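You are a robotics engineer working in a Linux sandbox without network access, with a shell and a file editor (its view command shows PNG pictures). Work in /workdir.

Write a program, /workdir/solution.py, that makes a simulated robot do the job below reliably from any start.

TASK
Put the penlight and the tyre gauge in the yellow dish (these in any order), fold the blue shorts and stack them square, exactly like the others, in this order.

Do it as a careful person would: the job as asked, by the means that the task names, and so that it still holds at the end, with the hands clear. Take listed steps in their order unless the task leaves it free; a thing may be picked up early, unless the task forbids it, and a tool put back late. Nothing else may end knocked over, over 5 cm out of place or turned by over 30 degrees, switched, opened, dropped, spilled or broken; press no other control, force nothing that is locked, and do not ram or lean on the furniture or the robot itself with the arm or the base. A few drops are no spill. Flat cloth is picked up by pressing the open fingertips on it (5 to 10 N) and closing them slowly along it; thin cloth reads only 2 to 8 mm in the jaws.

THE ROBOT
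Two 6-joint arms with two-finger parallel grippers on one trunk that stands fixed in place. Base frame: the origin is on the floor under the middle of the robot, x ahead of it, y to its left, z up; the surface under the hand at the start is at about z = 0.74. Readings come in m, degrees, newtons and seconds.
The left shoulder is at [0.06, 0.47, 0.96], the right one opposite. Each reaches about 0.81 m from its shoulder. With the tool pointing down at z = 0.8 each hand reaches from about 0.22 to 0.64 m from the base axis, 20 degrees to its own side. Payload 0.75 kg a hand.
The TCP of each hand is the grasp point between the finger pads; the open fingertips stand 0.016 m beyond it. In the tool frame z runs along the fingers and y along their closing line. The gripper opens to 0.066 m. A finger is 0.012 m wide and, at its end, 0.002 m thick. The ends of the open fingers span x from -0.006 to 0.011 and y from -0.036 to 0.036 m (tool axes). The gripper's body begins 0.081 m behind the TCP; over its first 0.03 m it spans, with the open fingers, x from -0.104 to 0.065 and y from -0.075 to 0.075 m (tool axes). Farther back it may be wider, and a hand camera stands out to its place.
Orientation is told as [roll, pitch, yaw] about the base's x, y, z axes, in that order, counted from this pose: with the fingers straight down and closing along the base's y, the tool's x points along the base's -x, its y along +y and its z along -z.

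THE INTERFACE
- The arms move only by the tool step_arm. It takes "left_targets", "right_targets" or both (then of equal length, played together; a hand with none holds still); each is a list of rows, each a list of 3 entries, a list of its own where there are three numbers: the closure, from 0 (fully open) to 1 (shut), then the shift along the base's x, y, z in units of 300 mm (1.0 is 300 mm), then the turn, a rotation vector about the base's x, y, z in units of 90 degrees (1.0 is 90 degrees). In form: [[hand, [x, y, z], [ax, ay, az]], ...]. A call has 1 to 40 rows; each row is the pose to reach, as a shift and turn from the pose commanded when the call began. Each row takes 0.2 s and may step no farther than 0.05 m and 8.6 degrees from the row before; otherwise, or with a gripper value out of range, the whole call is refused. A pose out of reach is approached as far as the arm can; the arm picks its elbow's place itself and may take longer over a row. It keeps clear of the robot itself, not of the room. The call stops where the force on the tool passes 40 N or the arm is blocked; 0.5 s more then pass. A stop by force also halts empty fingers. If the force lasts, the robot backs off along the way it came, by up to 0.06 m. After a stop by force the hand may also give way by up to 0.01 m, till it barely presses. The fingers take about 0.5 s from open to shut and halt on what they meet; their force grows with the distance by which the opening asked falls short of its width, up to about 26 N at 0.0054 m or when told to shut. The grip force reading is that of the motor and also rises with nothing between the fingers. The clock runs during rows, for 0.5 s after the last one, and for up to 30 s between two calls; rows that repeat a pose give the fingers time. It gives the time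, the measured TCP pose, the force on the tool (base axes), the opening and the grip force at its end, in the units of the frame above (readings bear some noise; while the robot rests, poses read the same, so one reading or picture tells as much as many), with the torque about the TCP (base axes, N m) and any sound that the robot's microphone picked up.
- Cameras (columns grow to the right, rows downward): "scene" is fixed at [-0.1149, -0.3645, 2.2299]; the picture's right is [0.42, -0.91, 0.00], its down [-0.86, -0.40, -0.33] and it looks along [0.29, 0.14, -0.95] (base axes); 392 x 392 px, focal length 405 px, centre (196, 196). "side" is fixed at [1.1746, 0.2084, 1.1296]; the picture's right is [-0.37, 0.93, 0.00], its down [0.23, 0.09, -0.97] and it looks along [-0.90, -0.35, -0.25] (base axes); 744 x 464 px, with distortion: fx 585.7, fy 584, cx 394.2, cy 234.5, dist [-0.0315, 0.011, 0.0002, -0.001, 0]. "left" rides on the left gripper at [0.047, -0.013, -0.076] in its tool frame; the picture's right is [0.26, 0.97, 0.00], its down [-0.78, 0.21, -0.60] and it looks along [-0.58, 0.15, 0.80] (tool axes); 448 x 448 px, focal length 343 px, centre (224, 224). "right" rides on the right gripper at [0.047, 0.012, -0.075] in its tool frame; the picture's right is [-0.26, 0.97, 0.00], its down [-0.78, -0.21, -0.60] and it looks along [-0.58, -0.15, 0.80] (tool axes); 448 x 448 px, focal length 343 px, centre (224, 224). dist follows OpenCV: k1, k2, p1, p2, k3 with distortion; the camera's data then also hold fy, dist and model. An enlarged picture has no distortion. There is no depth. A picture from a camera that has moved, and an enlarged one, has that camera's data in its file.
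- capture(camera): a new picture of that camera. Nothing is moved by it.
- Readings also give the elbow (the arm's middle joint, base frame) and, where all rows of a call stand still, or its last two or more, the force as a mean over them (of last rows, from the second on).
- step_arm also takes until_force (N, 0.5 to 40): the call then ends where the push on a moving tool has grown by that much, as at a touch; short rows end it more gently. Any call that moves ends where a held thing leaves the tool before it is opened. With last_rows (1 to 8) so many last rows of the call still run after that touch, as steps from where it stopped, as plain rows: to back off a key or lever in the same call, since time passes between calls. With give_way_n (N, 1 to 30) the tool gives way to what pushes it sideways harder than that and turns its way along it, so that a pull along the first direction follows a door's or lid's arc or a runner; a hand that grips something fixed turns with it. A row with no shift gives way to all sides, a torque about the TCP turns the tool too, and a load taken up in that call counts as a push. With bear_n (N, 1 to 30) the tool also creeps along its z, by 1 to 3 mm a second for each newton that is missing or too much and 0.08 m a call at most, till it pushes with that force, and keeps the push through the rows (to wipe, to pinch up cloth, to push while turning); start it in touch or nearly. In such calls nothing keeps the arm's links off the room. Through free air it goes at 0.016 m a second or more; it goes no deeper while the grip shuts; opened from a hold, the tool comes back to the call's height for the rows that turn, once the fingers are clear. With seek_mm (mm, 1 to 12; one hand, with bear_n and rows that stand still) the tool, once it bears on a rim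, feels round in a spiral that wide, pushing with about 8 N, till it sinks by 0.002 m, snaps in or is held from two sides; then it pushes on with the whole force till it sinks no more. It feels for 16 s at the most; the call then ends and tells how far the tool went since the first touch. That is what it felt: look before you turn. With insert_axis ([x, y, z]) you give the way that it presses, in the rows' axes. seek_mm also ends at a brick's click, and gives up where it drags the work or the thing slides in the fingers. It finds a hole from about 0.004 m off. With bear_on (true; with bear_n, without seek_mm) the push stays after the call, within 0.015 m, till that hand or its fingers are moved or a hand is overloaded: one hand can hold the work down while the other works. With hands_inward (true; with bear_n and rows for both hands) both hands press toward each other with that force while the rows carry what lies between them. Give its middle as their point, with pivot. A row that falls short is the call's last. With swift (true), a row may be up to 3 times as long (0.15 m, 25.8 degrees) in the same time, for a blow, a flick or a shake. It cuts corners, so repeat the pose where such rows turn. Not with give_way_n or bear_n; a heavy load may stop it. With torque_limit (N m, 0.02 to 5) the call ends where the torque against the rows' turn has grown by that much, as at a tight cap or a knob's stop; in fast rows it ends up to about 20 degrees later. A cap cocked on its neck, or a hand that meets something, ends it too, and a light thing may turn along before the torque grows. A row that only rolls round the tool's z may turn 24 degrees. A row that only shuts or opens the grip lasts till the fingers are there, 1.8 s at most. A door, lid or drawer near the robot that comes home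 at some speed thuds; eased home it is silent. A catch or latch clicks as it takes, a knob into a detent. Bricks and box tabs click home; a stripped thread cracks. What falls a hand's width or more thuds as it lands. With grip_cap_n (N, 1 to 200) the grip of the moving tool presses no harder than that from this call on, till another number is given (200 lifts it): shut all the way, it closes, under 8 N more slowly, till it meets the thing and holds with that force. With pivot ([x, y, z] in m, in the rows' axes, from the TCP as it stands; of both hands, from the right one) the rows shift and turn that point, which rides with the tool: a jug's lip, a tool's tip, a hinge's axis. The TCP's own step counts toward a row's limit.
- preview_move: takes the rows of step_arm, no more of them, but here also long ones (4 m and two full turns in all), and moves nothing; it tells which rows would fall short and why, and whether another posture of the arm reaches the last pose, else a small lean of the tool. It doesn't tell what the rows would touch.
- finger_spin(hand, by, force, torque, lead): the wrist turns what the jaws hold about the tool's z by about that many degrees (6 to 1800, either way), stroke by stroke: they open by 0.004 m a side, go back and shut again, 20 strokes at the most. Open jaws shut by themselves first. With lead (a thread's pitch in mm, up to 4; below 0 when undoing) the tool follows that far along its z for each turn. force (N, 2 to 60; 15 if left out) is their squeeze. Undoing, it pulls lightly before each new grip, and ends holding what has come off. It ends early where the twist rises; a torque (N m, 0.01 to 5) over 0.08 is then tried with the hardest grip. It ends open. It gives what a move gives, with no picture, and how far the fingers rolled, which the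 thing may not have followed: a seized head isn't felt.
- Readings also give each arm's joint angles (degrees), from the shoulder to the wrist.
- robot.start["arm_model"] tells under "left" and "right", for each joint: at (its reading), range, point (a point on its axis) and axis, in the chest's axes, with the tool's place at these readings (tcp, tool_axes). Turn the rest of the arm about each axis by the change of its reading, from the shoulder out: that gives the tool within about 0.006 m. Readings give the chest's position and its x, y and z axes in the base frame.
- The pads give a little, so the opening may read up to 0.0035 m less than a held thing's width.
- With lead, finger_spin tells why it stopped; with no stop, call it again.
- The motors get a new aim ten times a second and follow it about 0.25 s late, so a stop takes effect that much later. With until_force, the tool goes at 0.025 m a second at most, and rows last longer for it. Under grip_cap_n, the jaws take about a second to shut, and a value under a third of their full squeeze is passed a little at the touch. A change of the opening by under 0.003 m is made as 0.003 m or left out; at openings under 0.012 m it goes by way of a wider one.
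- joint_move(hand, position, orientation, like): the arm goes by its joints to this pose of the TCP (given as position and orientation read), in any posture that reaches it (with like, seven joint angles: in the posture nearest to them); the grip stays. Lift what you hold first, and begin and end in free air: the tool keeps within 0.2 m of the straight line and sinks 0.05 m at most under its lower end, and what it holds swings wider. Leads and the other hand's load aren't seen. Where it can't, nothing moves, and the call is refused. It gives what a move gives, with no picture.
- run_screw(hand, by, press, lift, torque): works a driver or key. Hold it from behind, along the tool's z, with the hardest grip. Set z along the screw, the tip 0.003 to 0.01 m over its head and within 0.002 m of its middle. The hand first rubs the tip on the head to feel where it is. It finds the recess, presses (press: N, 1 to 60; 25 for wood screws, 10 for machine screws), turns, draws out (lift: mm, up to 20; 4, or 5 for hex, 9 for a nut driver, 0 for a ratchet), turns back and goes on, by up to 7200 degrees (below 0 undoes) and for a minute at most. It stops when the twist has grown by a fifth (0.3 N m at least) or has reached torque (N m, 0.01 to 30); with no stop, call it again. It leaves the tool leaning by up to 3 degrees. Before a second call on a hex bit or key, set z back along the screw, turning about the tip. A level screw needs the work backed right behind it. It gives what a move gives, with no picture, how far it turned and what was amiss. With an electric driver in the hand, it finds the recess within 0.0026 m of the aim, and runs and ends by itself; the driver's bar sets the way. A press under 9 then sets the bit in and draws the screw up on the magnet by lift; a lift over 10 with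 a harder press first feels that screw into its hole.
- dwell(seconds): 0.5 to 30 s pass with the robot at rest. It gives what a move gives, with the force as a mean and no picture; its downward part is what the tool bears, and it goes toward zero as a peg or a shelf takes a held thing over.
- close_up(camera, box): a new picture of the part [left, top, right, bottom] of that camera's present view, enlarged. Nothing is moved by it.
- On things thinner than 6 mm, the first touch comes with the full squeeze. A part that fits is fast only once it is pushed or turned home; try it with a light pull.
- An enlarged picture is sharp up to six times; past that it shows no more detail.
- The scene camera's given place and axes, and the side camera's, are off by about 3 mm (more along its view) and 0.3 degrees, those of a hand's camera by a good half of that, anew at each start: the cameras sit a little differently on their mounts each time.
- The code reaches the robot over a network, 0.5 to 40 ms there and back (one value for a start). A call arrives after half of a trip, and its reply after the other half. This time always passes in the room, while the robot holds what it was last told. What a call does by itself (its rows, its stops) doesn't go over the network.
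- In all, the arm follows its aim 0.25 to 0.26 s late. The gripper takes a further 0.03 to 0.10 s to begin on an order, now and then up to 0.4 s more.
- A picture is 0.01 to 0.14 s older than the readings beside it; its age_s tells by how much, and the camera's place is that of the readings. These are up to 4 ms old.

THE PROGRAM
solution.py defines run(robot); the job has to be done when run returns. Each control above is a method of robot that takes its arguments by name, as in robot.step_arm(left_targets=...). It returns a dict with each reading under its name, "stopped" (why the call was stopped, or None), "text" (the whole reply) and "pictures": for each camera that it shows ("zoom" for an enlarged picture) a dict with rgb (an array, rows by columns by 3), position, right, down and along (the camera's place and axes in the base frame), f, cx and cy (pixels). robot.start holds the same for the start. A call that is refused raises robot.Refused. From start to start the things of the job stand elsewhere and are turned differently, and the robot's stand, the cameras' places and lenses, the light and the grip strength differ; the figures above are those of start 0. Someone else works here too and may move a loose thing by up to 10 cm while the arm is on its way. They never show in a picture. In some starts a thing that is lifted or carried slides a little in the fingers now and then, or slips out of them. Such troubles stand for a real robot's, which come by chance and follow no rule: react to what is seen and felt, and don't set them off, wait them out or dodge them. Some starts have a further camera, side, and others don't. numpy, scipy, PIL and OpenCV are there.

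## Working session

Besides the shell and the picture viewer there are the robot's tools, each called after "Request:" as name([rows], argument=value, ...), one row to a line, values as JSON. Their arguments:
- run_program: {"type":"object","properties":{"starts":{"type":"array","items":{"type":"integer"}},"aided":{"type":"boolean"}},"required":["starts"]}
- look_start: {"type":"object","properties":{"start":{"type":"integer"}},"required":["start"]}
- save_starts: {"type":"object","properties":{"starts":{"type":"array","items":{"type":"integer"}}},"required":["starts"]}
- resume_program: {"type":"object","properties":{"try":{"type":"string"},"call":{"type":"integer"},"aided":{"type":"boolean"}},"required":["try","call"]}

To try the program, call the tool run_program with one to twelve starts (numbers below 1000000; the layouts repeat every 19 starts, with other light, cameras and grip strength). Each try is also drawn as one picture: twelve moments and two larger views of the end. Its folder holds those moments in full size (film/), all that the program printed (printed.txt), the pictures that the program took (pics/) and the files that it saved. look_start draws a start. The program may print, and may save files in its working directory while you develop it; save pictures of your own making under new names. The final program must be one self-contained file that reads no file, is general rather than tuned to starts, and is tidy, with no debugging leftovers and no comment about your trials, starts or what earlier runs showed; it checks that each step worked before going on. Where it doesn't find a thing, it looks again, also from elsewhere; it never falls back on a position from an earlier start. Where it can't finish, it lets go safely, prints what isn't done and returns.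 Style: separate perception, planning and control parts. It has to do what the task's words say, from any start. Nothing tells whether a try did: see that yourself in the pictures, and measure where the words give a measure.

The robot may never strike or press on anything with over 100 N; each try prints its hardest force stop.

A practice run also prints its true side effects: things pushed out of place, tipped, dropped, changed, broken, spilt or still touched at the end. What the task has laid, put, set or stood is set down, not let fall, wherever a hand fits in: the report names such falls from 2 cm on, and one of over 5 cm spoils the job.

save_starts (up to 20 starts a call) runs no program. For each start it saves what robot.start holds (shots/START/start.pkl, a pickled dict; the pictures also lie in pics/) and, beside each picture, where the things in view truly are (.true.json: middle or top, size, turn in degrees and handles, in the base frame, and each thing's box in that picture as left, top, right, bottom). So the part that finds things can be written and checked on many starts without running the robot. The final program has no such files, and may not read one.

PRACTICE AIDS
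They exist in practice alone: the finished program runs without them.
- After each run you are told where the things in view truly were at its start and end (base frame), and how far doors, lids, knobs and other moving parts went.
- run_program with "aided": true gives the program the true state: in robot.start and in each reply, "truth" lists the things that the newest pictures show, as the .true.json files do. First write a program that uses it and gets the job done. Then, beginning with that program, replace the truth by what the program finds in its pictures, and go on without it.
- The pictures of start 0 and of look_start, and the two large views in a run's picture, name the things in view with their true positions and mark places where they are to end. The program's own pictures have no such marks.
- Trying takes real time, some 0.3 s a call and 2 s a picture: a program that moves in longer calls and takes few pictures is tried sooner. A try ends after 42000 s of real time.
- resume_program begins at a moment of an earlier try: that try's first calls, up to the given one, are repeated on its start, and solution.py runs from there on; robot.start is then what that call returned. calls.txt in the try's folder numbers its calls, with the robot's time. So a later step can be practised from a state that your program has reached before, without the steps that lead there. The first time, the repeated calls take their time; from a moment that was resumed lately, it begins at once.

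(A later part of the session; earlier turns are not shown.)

```bash
cd /workdir && ls dev src && wc -l src/* solution.py && cat dev/ft22.py && cat dev/e22.py
```

```text
dev:
dbg.py
ds_c.py
e1.py
e10.py
e11.py
e12.py
e13.py
e14.py
e15.py
e16.py
e17.py
e18.py
e19.py
e2.py
e20.py
e21.py
e22.py
e3.py
e4.py
e5.py
e6.py
e7.py
e8.py
e9.py
ed.py
fake.py
final.sh
ft11.py
ft12.py
ft13.py
ft16.py
ft17.py
ft19.py
ft22.py
ft8.py
ft9.py
ids.py
kin_test.py
lg.sh
lib.py
lib0.py
mark.py
mk.sh
p33.py
piles.pkl
rows.py
show.py
src_031
src_032
stages.py
t_band.py
t_c.py
t_corner.py
t_dish.py
t_evid0.py
t_evid1.py
t_evid2.py
t_flat.py
t_lay.py
t_new.py
t_pack2.py
t_pack3.py
t_pat.py
t_pat2.py
t_pile.py
t_plan.py
t_push.py
t_push2.py
t_push3.py
t_re.py
t_rounds.py
t_second.py
t_stack.py
t_stk.py
t_tails.py
t_things.py
t_tow.py
t_trail.py
t_trail2.py
t_trail3.py
t_tray.py
t_union.py
t_waist.py
t_x.py
tips.pkl
util.py
wrap.py
x21.py

src:
a_geometry.py
a_plans.py
b_perception.py
b_qcloth.py
c_control.py
d_things.py
d_tshorts.py
e_job.py
   322 src/a_geometry.py
   309 src/a_plans.py
   227 src/b_perception.py
   109 src/b_qcloth.py
   360 src/c_control.py
   246 src/d_things.py
   395 src/d_tshorts.py
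   128 src/e_job.py
  2096 solution.py
  4192 total
exec(open('/workdir/dev/fake.py').read())
import pickle; PILES=pickle.load(open('/workdir/dev/piles.pkl','rb'))
TR={2:(.665,.421,-2),4:(.6,.48,8),8:(.64,.48,0),13:(.645,.47,-6)}
for i in (map(int,sys.argv[1:]) if sys.argv[1:] else range(19)):
    f=Fake(i); r=Spy(f); log('=====',i); T=truth(i); w=Workplace(r); dish=Box(Frame(np.array(T['yellow dish inside']['top'][:2]),90.),.15,.104)
    t=T.get('grey laundry tray'); t=(*t['centre'][:2],t['yaw']) if t else TR[i]; tray=Box(Frame(np.array(t[:2]),t[2]),.3,.23); g=tray_aside(w.table,tray)
    w.tray=home=tray; w.pile=Frame(*PILES[i]); a=w.arms; Td=Tidier(w); w.look_for=lambda n:dish
    def las(*x,**k): a.park(); return None,None
    w.look_at_shorts=las
    seq=iter([tray,tray._replace(frame=g)]); w.look_at_tray=lambda:next(seq); tray=tray._replace(frame=g)
    def lp(goal=None): a.park(); w.pile=goal or w.pile
    w.look_at_pile=lp; tip_near=lambda v,p:Tip(p,None,1); line=FOLDING_LINE; pa=pile_aside(w.table,w.pile,dish); E=[]
    def go(name,fn):
        log('STAGE',name)
        try: return fn()
        except Exception as ex:
            import traceback; E.append(name+':'+repr(ex)+str([l.name for l in traceback.extract_tb(ex.__traceback__)][2:5]))
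    go('room',lambda:(Td.slide_tray(g),Td.slide_pile(pa,0.03))); F=Folder(w)
    go('corner',lambda:F.pinch_tip('left',Tip(tray.frame.world((-0.05,0.105)),np.array([0,-1.]),1),0.747,0.026,t[2]+90,10))
    F.second_corner=lambda:Tip(a.position('left')[:2]+(0.115,-0.075),direction(160),1); w.hands.stretch=lambda l,p=0:{0.38:0.335,0.45:0.41,0.26:0.205}.get(l)
    go('spread',lambda:F.spread_waistband(3)); sp=w.hands.span; w.hands.span=lambda:0.33; waist=go('flat',F.lay_flat); w.hands.span=sp
    gaps=iter([.06,.06,.04,.01,.01,.01])
    def ih(v,c,g): x=next(gaps)/2; return np.array([(F.front+.015,line-.028-x),(F.front+.015,line-.028+x)])
    inner_hem_corners=ih
    class V:
        def coloured(s,c): return None
    w.cameras.hand_view=lambda *x,**k:V()
    edge_point=lambda v,c,fr,*x:fr.world((0.005,0))
    go('halve',lambda:F.halve(waist))
    x0=max(F.near+0.035,0.275)-0.03
    measure_strip=lambda v,c:(Frame(np.array([x0,0.235]),-90.),0.); strip_edge=lambda v,c,s,al,side:0. if side<0 else 0.245+0.1*(al-0.16)
    def cp(aside,hold):
        a.park(); fr=Frame(aside.world((0.105,-0.02)),aside.angle); return Box(fr,.28,.305),hold[:2]+(-0.012,0)
    F.check_pack=cp; S=stacking_place(w.table,dish)
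    go('across',F.fold_across); x=go('aside',lambda:F.set_aside(S)); go('fetch',lambda:Td.slide_pile(S,0.02))
    if x: H=go('stack',lambda:F.lay_on_pile(*x))
    a.park(); go('back',lambda:F.take_back(H)); x=go('aside',lambda:F.set_aside(S)); H=go('stack',lambda:F.lay_on_pile(*x)); a.park()
    def nf(): a.park(); raise Setback('x')
    w.find_shorts=nf
    go('off',F.take_off_pile); go('down',F.put_down); a.park()
    go('rpinch',lambda:F.pinch_tip('right',Tip(np.array([.45,-.15]),np.array([0,1.]),1),0.744,0.017,55,40)); go('rdown',F.put_down); a.park()
    seq=iter([tray,home]); go('tray',lambda:Td.slide_tray(home.frame)); a.park()
    print(i,round(f.t),np.array(w.table).round(2),waist.origin.round(2),S,(pa.origin-PILES[i][0]).round(2),'room',round(room_ahead(frame_between(H),0.1,0.745),2),E,flush=True)
spy_on('tip_near','inner_hem_corners','measure_strip','cross_fold','measure_pack','measure_stack','plan_drag','plan_push','likeliest_waist_end','stacking_place','waistband_evidence')
def mark(cls,name,before=None,after=None):
    f=getattr(cls,name)
    def w(s,*a,**k):
        if before: log('STAGE',before)
        v=f(s,*a,**k)
        if after: log('STAGE',after)
        return v
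    setattr(cls,name,w)
mark(Job,'fold_and_stack','room'); mark(Folder,'take_waistband','corner','hung'); mark(Folder,'take_corner_from_table','table'); mark(Folder,'take_centre_line','flat','line')
mark(Folder,'halve',None,'halved'); mark(Folder,'check_pack','packed'); mark(Folder,'lay_on_pile','fetched','stacked'); mark(Job,'return_pile','push','pushed')
mark(Folder,'take_off_pile','off'); mark(Folder,'take_back','back'); mark(Folder,'put_down','down'); mark(Job,'check_dish','end')
_att=Job.attempt
def attempt(s,step):
    def st():
        try: step()
        except (ValueError,IndexError):
            import traceback; log(traceback.format_exc()); raise
    v=_att(s,st)
    if v: log('SETBACK',v)
    return v
Job.attempt=attempt
_lo=Folder.lies_square
def lo(s):
    v=_lo(s)
    if 'side' in s.arms.robot.start['pictures']: s.cameras.picture('side')
    return v
Folder.lies_square=lo
_lp=Workplace.look_at_pile
def lp(s,*a):
    v=_lp(s,*a); log('   = pile',_show(v)); return v
Workplace.look_at_pile=lp
Job.PATIENCE=750
_fs=Workplace.find_shorts
def fs(s):
    if s.arms.readings['clock']>1000: raise Setback('dev cap')
    return _fs(s)
Workplace.find_shorts=fs
main=run
```

```bash
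cd /workdir && cat src/a_geometry.py src/a_plans.py
```

```text
"""Puts the penlight and the tyre gauge in the dish, then folds the shorts onto their pile."""
import itertools
import re
from collections import namedtuple

import cv2
import numpy as np
from scipy import ndimage, optimize
from scipy.spatial.transform import Rotation

# ----------------------------------------------------------------------------
# Geometry
# ----------------------------------------------------------------------------

TABLE = 0.74
HANDS = ("left", "right")
SIDE = {"left": 1.0, "right": -1.0}
OTHER = {"left": "right", "right": "left"}
SHOULDER = {"left": np.array([0.06, 0.47, 0.96]), "right": np.array([0.06, -0.47, 0.96])}
UPPER_ARM, FOREARM, WRIST = 0.306, 0.300, 0.200
FINGERTIP = 0.016
FULL_OPENING = 0.066
DOWN = np.diag([-1.0, 1.0, -1.0])
UP = np.array([0.0, 0.0, 1.0])

# Folded shorts, from the corner where both folds meet; the waistband lies ahead and the legs' ends to the right.
FOLDED = np.array([(0, 0), (0.272, 0), (0.272, -0.19), (0.198, -0.21), (0.198, -0.30), (0.04, -0.285), (0, -0.267)])
PILE_MIDDLE = np.array([0.14, -0.142])
PILE_TOP = TABLE + 0.032
LENGTH = 0.455
# Shorts halved lengthwise, from the waist end of the fold.
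HALVED = np.array([(0, 0), (0.465, 0), (0.47, 0.275), (0.36, 0.28), (0.16, 0.245), (0.05, 0.19), (0, 0.185)])


class Setback(Exception):
    """A step could not be done as planned."""


def unit(vector):
    vector = np.asarray(vector, float)
    return vector / max(np.linalg.norm(vector), 1e-9)


def heading(vector):
    return float(np.degrees(np.arctan2(vector[1], vector[0])))


def direction(angle):
    return np.array([np.cos(np.radians(angle)), np.sin(np.radians(angle))])


def left_of(vector):
    return np.array([-vector[1], vector[0]])


def wrapped(angle, period=360.0):
    return (angle + period / 2) % period - period / 2


def distance(a, b):
    return float(np.linalg.norm(np.asarray(a)[:2] - np.asarray(b)[:2]))


def at(point, z):
    return np.array([point[0], point[1], z], float)


def bearing(hand, point):
    """Direction in which the arm points when it reaches for this point."""
    return heading(np.asarray(point)[:2] - SHOULDER[hand][:2])


class Frame(namedtuple("Frame", "origin angle")):
    """A place and heading on the table; local points are (ahead, to the left)."""

    def world(self, points):
        ahead = direction(self.angle)
        return np.asarray(self.origin) + np.asarray(points, float) @ np.array([ahead, left_of(ahead)])

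    def local(self, points):
        ahead = direction(self.angle)
        return (np.asarray(points, float)[..., :2] - self.origin) @ np.array([ahead, left_of(ahead)]).T


Box = namedtuple("Box", "frame length width")


def frame_between(points):
    """The frame midway between a left and a right point, headed across the line that joins them."""
    left, right = (points[hand][:2] for hand in HANDS)
    return Frame((left + right) / 2, heading(left - right) - 90)


def along_outline(corners, spacing=0.006):
    """Points at even spacing round a polygon."""
    return np.vstack([np.linspace(a, b, max(int(distance(a, b) / spacing), 1), endpoint=False)
                      for a, b in zip(corners, np.roll(corners, -1, axis=0))])


def rectangle(length, width):
    return np.array([(-1, -1), (1, -1), (1, 1), (-1, 1)]) * (length / 2, width / 2)


def tool_axes(yaw, tilt=0.0, towards=0.0):
    """Tool turned by yaw, whose fingers then lean by tilt towards a heading. Takes arrays."""
    yaw, tilt, towards = np.radians(np.broadcast_arrays(yaw, tilt, towards))
    zero = np.zeros_like(yaw, float)
    lean = Rotation.from_rotvec(np.stack([tilt * np.sin(towards), -tilt * np.cos(towards), zero], -1))
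    turn = Rotation.from_rotvec(np.stack([zero, zero, yaw], -1))
    return (lean * turn).as_matrix() @ DOWN


def yaw_of(axes):
    """The tool's turn about the vertical, apart from its lean."""
    _, _, z, w = Rotation.from_matrix(axes @ DOWN).as_quat()
    return wrapped(2 * np.degrees(np.arctan2(z, w)))


def tilt_of(axes):
    """How far the tool leans about its closing line."""
    return -np.degrees(np.arcsin(axes[2, 0]))


def hinge_of(axes):
    """The level direction across the closing line."""
    hinge = np.cross(axes[..., 1], UP)
    return hinge / np.linalg.norm(hinge, axis=-1, keepdims=True)


def rolled_about_tips(position, axes, angle):
    """The tool's pose after one fingertip has been raised and the other lowered."""
    rolled = Rotation.from_rotvec(np.radians(angle) * hinge_of(axes)).as_matrix() @ axes
    return position + FINGERTIP * (axes - rolled)[..., 2], rolled


def angle_between(axes, other):
    trace = np.sum(axes * other, axis=(-1, -2))
    return np.degrees(np.arccos(np.clip((trace - 1) / 2, -1, 1)))


# ----------------------------------------------------------------------------
# Planning: poses that the arms can take
# ----------------------------------------------------------------------------

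Goal = namedtuple("Goal", "position axes closure", defaults=(None, None, None))
Posture = namedtuple("Posture", "slack roll elbow wrist")

# Balls (x, y, z, radius in the tool frame) that enclose a gripper.
GRIPPER_BALLS = np.array([
    [0, 0, -0.01, 0.030], [0, 0, -0.05, 0.040], [0, 0.05, -0.095, 0.035], [0, -0.05, -0.095, 0.035],
    [0.04, 0, -0.095, 0.030], [-0.08, 0, -0.11, 0.040], [0, 0, -0.14, 0.050], [0, 0, -0.20, 0.050]])
BODY_CORNERS = np.array([(x, y, -0.081) for x, y in ((-0.104, 0.03), (-0.104, -0.03), (0.065, 0), (0, 0.075), (0, -0.075))])
PLATFORM_EDGE = 0.185


def posture(hand, position, axes):
    """The arm's elbow and wrist at a tool pose, and how many degrees are left to its nearest limit."""
    wrist = np.asarray(position) - WRIST * axes[..., 2]
    offset = wrist - SHOULDER[hand]
    out, up = np.hypot(offset[..., 0], offset[..., 1]), offset[..., 2]
    stretch = np.hypot(out, up)
    cosine = (UPPER_ARM ** 2 + stretch ** 2 - FOREARM ** 2) / (2 * UPPER_ARM * stretch)
    upper = np.arctan2(out, up) - np.arccos(np.clip(cosine, -1, 1))
    fore = np.arctan2(out - UPPER_ARM * np.sin(upper), up - UPPER_ARM * np.cos(upper))
    radial = offset * [1, 1, 0] / out[..., None]
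    across = np.cross(UP, radial)
    along = radial * np.sin(fore)[..., None] + UP * np.cos(fore)[..., None]
    local = np.stack([np.cross(across, along), across, along], -2) @ axes
    bend = np.degrees(np.arccos(np.clip(local[..., 2, 2], -1, 1)))
    twist = np.degrees(np.arctan2(local[..., 1, 2], local[..., 0, 2]))
    roll = np.degrees(np.arctan2(local[..., 2, 1], -local[..., 2, 0]))
    shoulder = np.degrees(upper) - 11.3
    slack = np.min([(0.603 - stretch) / 0.002, 70 - shoulder, 175 - np.degrees(fore) + shoulder,
                    126 - bend, bend - 12, 110 - np.abs(twist), 168 - np.abs(roll)], axis=0)
    elbow = SHOULDER[hand] + UPPER_ARM * (radial * np.sin(upper)[..., None] + UP * np.cos(upper)[..., None])
    return Posture(slack, roll, elbow, wrist)


def arm_balls(hand, position, axes):
    _, _, elbow, wrist = posture(hand, position, axes)
    centres = [position + axes @ ball[:3] for ball in GRIPPER_BALLS]
    centres += [wrist + share * (elbow - wrist) for share in (0.2, 0.4, 0.6, 0.8)]
    return np.stack(centres, -2), np.append(GRIPPER_BALLS[:, 3], [0.045] * 4)


def clearance(left_position, left_axes, right_position, right_axes):
    """Free space between the arms, for each left orientation (rows) and each right one (columns)."""
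    left, radii = arm_balls("left", left_position, left_axes)
    right, _ = arm_balls("right", right_position, right_axes)
    gaps = np.linalg.norm(left[:, None, :, None] - right[None, :, None, :], axis=-1)
    return (gaps - radii[:, None] - radii).min(axis=(2, 3))


SHARES = (0.2, 0.4, 0.6, 0.8)
LEANS = np.array([(0, 0)] + [(tilt, towards) for tilt in range(5, 120, 5) for towards in range(0, 360, 15)], float)


def blend(start, end, share):
    """The pose a share of the way between two others."""
    turn = Rotation.from_matrix(end.axes @ start.axes.T).as_rotvec()
    return Goal(start.position + share * (end.position - start.position),
                Rotation.from_rotvec(share * turn).as_matrix() @ start.axes)


def carry_options(hand, position, yaw, lean=(0.0, 0.0), before=None):
    """Orientations that reach a position in free air, with their costs."""
    turns = np.repeat([0.0, -15, 15, -35, 35], len(LEANS))
    leans = np.tile(LEANS, (5, 1))
    axes = tool_axes(yaw + turns, leans[:, 0], leans[:, 1])
    wanted = tool_axes(yaw, *lean)
    cost = angle_between(axes, wanted) + 0.5 * np.abs(turns)
    slack = posture(hand, position, axes).slack
    cost += 2.0 * np.clip(7 - slack, 0, None)
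    if before is not None:
        cost += 0.25 * angle_between(axes, before.axes)
        on_the_way = [posture(hand, *blend(before, Goal(position, axes), share)[:2]).slack for share in SHARES]
        cost += 1.5 * np.clip(4 - np.min(on_the_way, axis=0), 0, 20)
    usable = (slack > 1) & (lowest_body_height(position, axes) > TABLE + 0.012)
    return axes[usable], cost[usable]


def body_corners(position, axes):
    """Corners of the gripper's body where it begins, behind the fingers."""
    return np.asarray(position)[..., None, :] + BODY_CORNERS @ np.swapaxes(axes, -1, -2)


def lowest_body_height(position, axes):
    return body_corners(position, axes)[..., 2].min(axis=-1)


def pinch_options(hand, point, line, freedom, later_turn=0.0, tilt=0.0):
    """Orientations with level fingertips on a point, closing within freedom of a line, with their costs."""
    turns, flips, tilts = (grid.ravel() for grid in np.meshgrid(
        np.arange(-freedom, freedom + 1, 5.0), (0.0, 180.0), np.arange(-48, 49, 4.0)))
    yaws = line - 90 + turns + flips
    axes = tool_axes(yaws, tilts, yaws)
    tcp = np.asarray(point) - FINGERTIP * axes[..., 2]
    slack = np.min([posture(hand, tcp + rise * UP, axes).slack for rise in (-0.035, 0.07)], axis=0)
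    cost = np.abs(turns) + 0.5 * np.abs(tilts - tilt) + 0.05 * np.abs(wrapped(yaws - bearing(hand, point)))
    rolled = [posture(hand, *rolled_about_tips(tcp - 0.02 * UP, axes, angle)).slack for angle in (-6, 6)]
    cost += 1.5 * np.clip(8 - slack, 0, None) + np.clip(2 - np.min(rolled, axis=0), 0, None)
    room = body_corners(tcp, axes)[..., 0].min(axis=-1) - PLATFORM_EDGE
    cost += 600 * np.clip(0.008 - room, 0, None) + 100 * (room < 0)
    usable = (slack > 1) & (lowest_body_height(tcp, axes) > point[2] + 0.012)
    usable &= np.abs(posture(hand, tcp, axes).roll - later_turn) < 165
    return axes[usable], cost[usable]


def path_options(hand, points, way=None):
    """Orientations in which the fingertips can follow a path, with their costs; to push, they point the way."""
    leans = LEANS[LEANS[:, 0] <= 55]
    axes = tool_axes(np.mean([bearing(hand, point) for point in points]), leans[:, 0], leans[:, 1])
    tools = [point - FINGERTIP * axes[..., 2] for point in points]
    slack = np.min([posture(hand, tool + rise * UP, axes).slack for tool in tools for rise in (-0.02, 0.06)], axis=0)
    room = np.min([body_corners(tool, axes)[..., 0].min(axis=-1) for tool in tools], axis=0) - PLATFORM_EDGE
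    body = body_corners(tools[0], axes) - points[0]
    usable = (slack > 1) & (room > 0) & (body[..., 2].min(axis=-1) > 0.012)
    cost = leans[:, 0]
    if way is not None:
        lead = np.degrees(np.arctan2(axes[:, :2, 2] @ way, -axes[:, 2, 2]))
        usable &= (lead > 12) & (body[..., 2].min(axis=-1) > 0.03) & ((body[..., :2] @ way < 0) | (body[..., 2] > 0.075)).all(axis=-1)
        cost = 0.2 * cost + np.clip(30 - lead, 0, None)
    return axes[usable], (cost + 3 * np.clip(8 - slack, 0, None))[usable]


def choose_orientations(positions, options, gap=0.02):
    """The cheapest orientation for each hand, such that the arms keep apart."""
    for hand, (axes, _) in options.items():
        if not len(axes):
            raise Setback(f"the {hand} hand does not reach {np.round(positions[hand], 2)}")
    for stride in (1, 4, 16):
        best = {hand: np.argsort(cost)[:60 * stride:stride] for hand, (_, cost) in options.items()}
        left, right = (options[hand][0][best[hand]] for hand in HANDS)
        free = clearance(positions["left"], left, positions["right"], right)
        cost = options["left"][1][best["left"]][:, None] + options["right"][1][best["right"]]
        cost = cost + 400 * np.clip(2 * gap - free, 0, None) + np.where(free > gap, 0, np.inf)
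        if np.isfinite(cost.min()):
            row, column = np.unravel_index(np.argmin(cost), cost.shape)
            return {"left": left[row], "right": right[column]}
    raise Setback("the hands would meet")


def arc(hand, start, end, bulge=0.0):
    """Points on the way between two others, round the shoulder."""
    radii, bearings = ([measure(point) for point in (start, end)] for measure in (
        lambda point: distance(point, SHOULDER[hand]), lambda point: bearing(hand, point)))
    return [SHOULDER[hand][:2] + (np.interp(share, (0, 1), radii) + bulge * np.sin(np.pi * share))
            * direction(np.interp(share, (0, 1), bearings)) for share in SHARES]


def poses_along(hand, start, goal, points, height):
    """Poses that lead from one pose to another by way of points, at a height at least."""
    ends = (start, goal)
    bearings = [bearing(hand, pose.position) for pose in ends]
    rolls = [posture(hand, pose.position, pose.axes).roll for pose in ends]
    turn = wrapped(yaw_of(goal.axes) - yaw_of(start.axes))
    turn += 360 * np.round((bearings[1] - bearings[0] - rolls[1] + rolls[0] - turn) / 360)
    poses = []
    for share, point in zip(SHARES, points):
        position = at(point, max(height, np.interp(share, (0, 1), [pose.position[2] for pose in ends])))
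        fingers = (1 - share) * start.axes[:, 2] + share * goal.axes[:, 2]
        lean = (np.degrees(np.arctan2(np.linalg.norm(fingers[:2]), -fingers[2])), heading(fingers))
        axes, cost = carry_options(hand, position, yaw_of(start.axes) + share * turn, lean)
        if not len(axes):
            raise Setback(f"the {hand} hand finds no way to {np.round(goal.position, 2)}")
        poses.append(Goal(position, axes[np.argmin(cost)], goal.closure))
    return poses + [goal._replace(position=at(goal.position, max(goal.position[2], height - 0.05))), goal]


def free_ways(starts, goals):
    """Poses for each hand that has a goal, on a way that keeps clear of the other hand."""
    choices = []
    for height, bulge in ((0.16, 0.0), (0.17, -0.08), (0.10, 0.03), (0.08, 0.08)):
        ways = {hand: poses_along(hand, starts[hand], goal, arc(hand, starts[hand].position, goal.position, bulge),
                                  TABLE + height) for hand, goal in goals.items()}
        waypoints = [dict(zip(ways, poses)) for poses in zip(*ways.values())]
        pairs = [[{**starts, **waypoint}[hand] for hand in HANDS] for waypoint in waypoints]
        choices.append((min(clearance(left.position, left.axes[None], right.position, right.axes[None]).item()
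                            for left, right in pairs), waypoints))
< truncated lines 320-350 >
....0)


def raking(point):
    """The path that rakes a thing out from under the robot's platform."""
    return at(point - (0.03, 0), TABLE + 0.006), at((0.265, point[1]), TABLE + 0.006)


def way_past(tray, start, end):
    """Points on the straight way between two others, drawn towards the robot where the tray stands in it."""
    points = [(start + share * (end - start))[:2] for share in SHARES]
    for point in points:
        while touches(tray, point, 0.05) and point[0] > 0.25:
            point[0] -= 0.01
    return points


def tray_aside(table, tray):
    """The nearest place for the tray that leaves room for the shorts and keeps them in the left hand's reach."""
    rim = Frame(np.zeros(2), tray.frame.angle).world(along_outline(rectangle(tray.length, tray.width), 0.02))
    steps = np.stack(np.meshgrid(np.arange(0, 0.36, 0.01), np.arange(0, 0.36, 0.01)), -1).reshape(-1, 2)
    places = tray.frame.origin + steps
    x, y = np.moveaxis(places[:, None] + rim, -1, 0)
    in_the_way = np.maximum(0.29 - y, np.minimum(0.43 - y, table.front + 0.33 - x)).max(axis=1)
    off_table = y.max(axis=1) - (table.left - 0.01)
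    too_far = np.linalg.norm(places - SHOULDER["left"][:2], axis=1) - 0.725
    cost = np.linalg.norm(steps, axis=1) + np.clip([5 * in_the_way, 20 * off_table, 20 * too_far], 0, None).sum(axis=0)
    return Frame(places[np.argmin(cost)], tray.frame.angle)


def tray_hold(tray, goal):
    """The place on a wall, and the heading across it, by which the tray slides to a goal with the least turning."""
    holds = [((-tray.length / 2, y), 0.0) for y in np.arange(-0.07, 0.071, 0.02)]
    holds += [((x, tray.width / 2), 90.0) for x in np.arange(-0.1, 0.101, 0.02)]
    across = left_of(unit(tray.frame.local(goal.origin)))

    def cost(hold):
        reach = max(distance(frame.world(hold[0]), SHOULDER["left"]) for frame in (tray.frame, goal))
        return abs(across @ hold[0]) + 0.2 * max(reach - 0.58, 0) + 5 * max(reach - 0.66, 0)

    return min(holds, key=cost)


def place_in_dish(dish, neighbour):
    """Where a thing goes in the dish's frame: beside its neighbour, if that lies there."""
    side = np.sign(dish.frame.local(neighbour.frame.origin)[1]) if lies_in(neighbour, dish) else 1.0
    return np.array([0.0, -0.017 * side])


# ----------------------------------------------------------------------------
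# Planning: the cloth's way
# ----------------------------------------------------------------------------

FAR_REACH = 0.71
# How far to the left the shorts' centre line lies while they are spread out.
FOLDING_LINE = 0.085


def leftmost_reach(x, reach=FAR_REACH):
    """How far to the left the right hand gets at this distance ahead."""
    return SHOULDER["right"][1] + np.sqrt(max(reach ** 2 - (x - SHOULDER["right"][0]) ** 2, 0))


def room_ahead(frame, half_span, reach):
    """How far ahead of a frame both hands get, side by side."""
    rooms = []
    for hand in HANDS:
        behind, aside = frame.local(SHOULDER[hand]) - (0, SIDE[hand] * half_span)
        rooms.append(behind + np.sqrt(max(reach ** 2 - aside ** 2, 0)))
    return min(rooms)


def reaching(hand, position, lean, twist=0.0):
    """A place for one hand, whose fingers lean the way the arm points."""
    return {hand: (position, bearing(hand, position) + twist, (lean, bearing(hand, position)))}


def two_handed(frame, half_span, stations, yaws, ground=TABLE):
    """Places for both hands, side by side, at stations (ahead, height) of a frame."""
    return [{hand: (at(frame.world((ahead, SIDE[hand] * half_span)), ground + height), yaws[hand] + frame.angle)
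             for hand in HANDS} for ahead, height in stations]


def likeliest_waist_end(tips, hold, shortest):
    """Of the corners on the table, one that stands out about a waistband's length from a hold, and that length."""
    lengths = [np.linalg.norm(at(tip.point, TABLE + 0.01) - hold) for tip in tips]
    choices = [(tip.sharpness + tip.point[0] - 2 * abs(length - 0.31), tip, length) for tip, length in zip(tips, lengths)
               if shortest < length < 0.365 and tip.point[0] > hold[0] + 0.04 and tip.point[1] < hold[1] + 0.01]
    return max(choices, key=lambda choice: choice[0], default=(0.0, None, 0.0))[1:]


def nearest_waist_ends(tips):
    """The nearest two corners that lie side by side a waistband's width apart, one for each hand, or None."""
    pairs = [{"left": left, "right": right} for left, right in itertools.permutations(tips, 2)
             if 0.28 < distance(left.point, right.point) < 0.41 and left.point[1] - right.point[1] > 0.25]
    return min(pairs, key=lambda pair: sum(tip.point[0] - 0.3 * tip.sharpness for tip in pair.values()), default=None)


def drawing_out(edge):
    """Stations that drag the lower edge of the hanging shorts away from the robot, to this distance ahead."""
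    start = max(edge - 0.08, 0.245)
    return [(start, LENGTH + 0.07), (start + 0.01, LENGTH - 0.01), (start + 0.12, LENGTH - 0.055), (edge + 0.275, 0.30)]


def outward_lay(hems, waist):
    """Stations that lay the shorts out between two distances ahead; what does not fit in between is laid in a pleat."""
    pleat = [(waist - 0.22, 0.21)] if waist - hems < LENGTH - 0.045 else []
    return drawing_out(hems) + pleat + [(waist - 0.035, 0.055), (waist, 0.035)]


def cross_fold(widths):
    """How far from the waist the fold runs, and its slant, such that the legs' ends come out as wide as the pile's."""
    slant = np.clip(min((0.305 - width) / (2 * (along - 0.27)) for along, width in widths.items()), 0, 0.085)
    return 0.262 - 0.06 * slant, slant


def inward_lay(drop, start):
    """Stations that brush the edge of hanging cloth over the ground and then draw it down towards the robot."""
    return [(start, drop + 0.07), (start - 0.015, drop + 0.015), (start - 0.09, drop - 0.03), (0.04, 0.06), (0.0, 0.03)]


def doubled_lay(start):
    """Like an inward lay, for shorts that hang from their cross fold: the shorter legs get a brushing of their own."""
    stations = inward_lay(0.265, start)
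    touch = min(start - 0.115, 0.27)
    return stations[:3] + [(touch, 0.2), (touch - 0.085, 0.17)] + stations[3:]


# A doubled lay so short that little slides over the pile's far edge.
PILE_LAY = [(0.34, 0.33), (0.33, 0.265), (0.25, 0.245), (0.225, 0.195), (0.16, 0.168), (0.04, 0.06), (0.0, 0.03)]


# ----------------------------------------------------------------------------
# Planning: the pile's way
# ----------------------------------------------------------------------------

# The pile slides like a body of this radius of gyration when it is pressed on top, and when it is pushed by a side.
DRAG_GYRATION, PUSH_GYRATION = 0.13, 0.11


def pile_offset(frame, goal):
    """How far the pile's outline is from where it should be."""
    return np.linalg.norm(frame.world(FOLDED) - goal.world(FOLDED), axis=1).max()


def lies_near(frame, goal, gap, turn):
    return distance(frame.world(PILE_MIDDLE), goal.world(PILE_MIDDLE)) < gap and abs(frame.angle - goal.angle) < turn


def pile_aside(table, pile, dish):
    """Where the pile leaves room for the shorts while they are spread out."""
    if pile.world(FOLDED)[:, 1].max() < FOLDING_LINE - 0.32:
        return pile
    behind_dish = dish.frame.origin[0] + dish.width / 2 + 0.035
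    return Frame(np.array([max(pile.origin[0], behind_dish), max(FOLDING_LINE - 0.35, table.right + 0.30)]), 0.0)


def stacking_place(table, dish):
    """Where both hands reach over the pile, clear of the dish."""
    best, outline = np.array([max(table.near - 0.015, 0.26), -0.025, 12.0]), along_outline(FOLDED, 0.015)
    changes = sorted(np.ndindex(16, 5, 3), key=lambda change: np.dot(change, (1, 0.8, 1)))
    places = [Frame(np.array([x, y]), angle) for x, y, angle in best + np.array(changes) * (0.01, 0.01, 4)]
    return next((place for place in places if not any(touches(dish, point, 0.015) for point in place.world(outline))), places[0])


def waiting_place(table, stacking, half_span):
    """Where the hands set the folded shorts down while the pile is fetched."""
    return Frame(np.array([max(table.near + 0.05, 0.265), stacking.origin[1] + 0.335 - half_span]), stacking.angle - 7)


def pile_motions(angle, holds, paths, dish, gyration):
    """While points of the pile follow paths: its last headings, how errors of heading grow, and how far it shoves the dish."""
    holds, paths = holds @ (1, 1j), paths @ (1, 1j)
    arms = holds - PILE_MIDDLE @ (1, 1j)
    angles, growth = [np.radians(angle) + np.zeros(len(holds))], 0.0
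    for step in np.diff(paths).T:
        moment = step * np.conj(arms * np.exp(1j * angles[-1])) / (gyration ** 2 + np.abs(arms) ** 2)
        angles.append(angles[-1] + moment.imag)
        growth = growth - moment.real
    angles = np.stack(angles, axis=1)
    rim = dish.frame.world(along_outline(rectangle(dish.length, dish.width), 0.05)) @ (1, 1j)
    local = (rim - paths[..., None]) * np.exp(-1j * angles[..., None]) + holds[:, None, None]
    overlap = np.minimum(local.real + 0.02, 0.175 - np.abs(local.imag + 0.15)).max(axis=-1)
    return np.degrees(angles[:, -1]), np.exp(growth), overlap


def plan_drag(frame, goal, dish):
    """The path for a fingertip on the pile that brings it closest to a goal, past the dish."""
    spots = [(x, y) for x in np.arange(0.035, 0.24, 0.025) for y in -np.arange(0.035, 0.26, 0.025) if x < 0.17 or y > -0.16]
    bends = [(0.5, 0.0)] + [(share, bulge) for share in (0.15, 0.5, 0.85) for bulge in (0.04, 0.08, 0.14)]
    holds = np.repeat(spots, len(bends), axis=0)
    shares, bulges = np.tile(bends, (len(spots), 1)).T[..., None]
    starts, ends = frame.world(holds), goal.world(holds)
    vias = starts + shares * (ends - starts) + bulges * (1, 0)
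    paths = np.concatenate([np.linspace(starts, vias, 10, endpoint=False, axis=1), np.linspace(vias, ends, 11, axis=1)], axis=1)
    angles, growth, overlap = pile_motions(frame.angle, holds, paths, dish, DRAG_GYRATION)
    shove = (overlap.max(axis=1) - overlap[:, [0, -1]].max(axis=1).clip(0, 0.02)).clip(0)
    reach = np.linalg.norm(paths - SHOULDER["right"][:2], axis=-1).max(axis=1)
    cost = np.abs(angles - goal.angle) + 2 * growth + 30 * bulges[:, 0] + 1500 * shove
    cost += 30 * (reach - 0.58).clip(0) + 3000 * (reach - FAR_REACH).clip(0)
    best = np.argmin(cost)
    return [starts[best], vias[best], ends[best]]


# The rectangle that the folded shorts have to fill, in the pile's frame.
STACK = Box(Frame(np.array([0.136, -0.153]), 0.0), 0.278, 0.314)


Push = namedtuple("Push", "hand side hold start way length")
# Places on the pile's sides, each with the heading that leads into the pile.
PUSH_SPOTS = ([(x, 0, -90) for x in np.arange(0.03, 0.24, 0.025)] + [(0, -y, 0) for y in np.arange(0.045, 0.23, 0.025)]
              + [(0.272, -y, 180) for y in (0.045, 0.095, 0.145)] + [(x, -0.29, 90) for x in (0.07, 0.1, 0.13, 0.16)])
PUSHES = np.array([(*spot, skew, length) for spot in PUSH_SPOTS for skew in (-15, 0, 15)
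                   for length in (0.008, 0.018, 0.035, 0.06, 0.1, 0.15)])
PUSH_RUN_UP = 0.035
PUSH_HEIGHT = TABLE + 0.016


def wrist_reach(hand, points, headings):
    """How far from the shoulder the wrist has to be for pushes with the fingers pointing their way."""
    offsets = (points - SHOULDER[hand][:2]) @ (1, 1j)
    leans = headings + wrapped(np.angle(offsets, deg=True) - headings).clip(-65, 65)
    return np.abs(offsets - 0.135 * np.exp(1j * np.radians(leans)))


def turned(points, angles):
    products = points @ (1, 1j) * np.exp(1j * np.radians(angles))
    return np.stack([products.real, products.imag], axis=-1)


def pile_misses(origins, angles, goal):
    """How badly poses of the pile miss a goal; what lies beyond it is hard to draw back."""
    offsets = origins + turned(PILE_MIDDLE, angles) - goal.world(PILE_MIDDLE)
    gaps = np.linalg.norm(offsets, axis=-1)
    return gaps + 3 * (gaps - 0.015).clip(0, 0.04) + offsets[..., 0].clip(0) + 0.002 * np.abs(angles - goal.angle)


def first_push(frame, goal, dish, barred, depth=8, breadth=80):
    """Searches for a series of pushes that takes the pile to a goal past the dish, and gives the first one's number or -1."""
    origins, angles, costs, firsts = frame.origin[None], np.array([frame.angle]), np.zeros(1), None
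    ranking = [(pile_misses(*frame, goal) - 0.003, -1)]
    for _ in range(depth):
        states, moves = (grid.ravel() for grid in np.indices((len(angles), len(PUSHES))))
        holds, (sides, skews, lengths) = PUSHES[moves, :2], PUSHES[moves, 2:].T
        headings = angles[states] + sides + skews
        starts, ways = origins[states] + turned(holds, angles[states]), direction(headings).T
        run_ups, ends = starts - PUSH_RUN_UP * ways, starts + lengths[:, None] * ways
        reach = np.min([np.maximum(wrist_reach(hand, run_ups, headings), wrist_reach(hand, ends, headings)) for hand in HANDS], axis=0)
        angles, _, overlap = pile_motions(angles[states], holds, np.linspace(starts, ends, 5, axis=1), dish, PUSH_GYRATION)
        origins, firsts = ends - turned(holds, angles), moves if firsts is None else firsts[states]
        misses = pile_misses(origins, angles, goal)
        costs = costs[states] + 0.003 + 0.03 * misses + 0.00005 * np.abs(skews) + 0.3 * (reach - 0.57).clip(0)
        costs += 3 * (overlap[:, 1:].max(axis=1) + 0.12 * lengths - overlap[:, 0].clip(0.016)).clip(0)
        blocked = (np.abs(dish.frame.local(run_ups)) < np.array([dish.length, dish.width]) / 2 + 0.025).all(axis=1)
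        blocked |= (reach > 0.585) | (run_ups[:, 0] - 0.03 * ways[:, 0] < PLATFORM_EDGE + 0.06)
        blocked |= origins[:, 0] < min(frame.origin[0], 0.26) - 0.02
        costs += 10 * (blocked | np.isin(firsts, barred))
        order = np.argsort(costs + misses)
        ranking.append(((costs + misses)[order[0]], firsts[order[0]]))
        cells = np.rint(np.column_stack([origins[order] / 0.035, angles[order] / 10])) @ (1, 1e3, 1e6)
        kept = order[np.sort(np.unique(cells, return_index=True)[1])[:breadth]]
        origins, angles, costs, firsts = origins[kept], angles[kept], costs[kept], firsts[kept]
    return min(ranking)[1]


def plan_push(frame, goal, dish):
    """The next push towards a goal that a hand can make, or None if there is none or no need of one."""
    if lies_near(frame, goal, 0.02, 11):
        return None
    barred = []
    for _ in range(25):
        barred.append(first_push(frame, goal, dish, barred))
        if barred[-1] < 0:
            break
        x, y, side, skew, length = PUSHES[barred[-1]]
        start, way = frame.world((x, y)), direction(frame.angle + side + skew)
        path = [at(start + step * way, PUSH_HEIGHT) for step in (-PUSH_RUN_UP, length)]
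        costs = {hand: path_options(hand, path, way)[1].min(initial=np.inf) for hand in HANDS}
        hand = min(costs, key=costs.get)
        if np.isfinite(costs[hand]):
            return Push(hand, side, np.array([x, y]), start, way, length)
    return None
```

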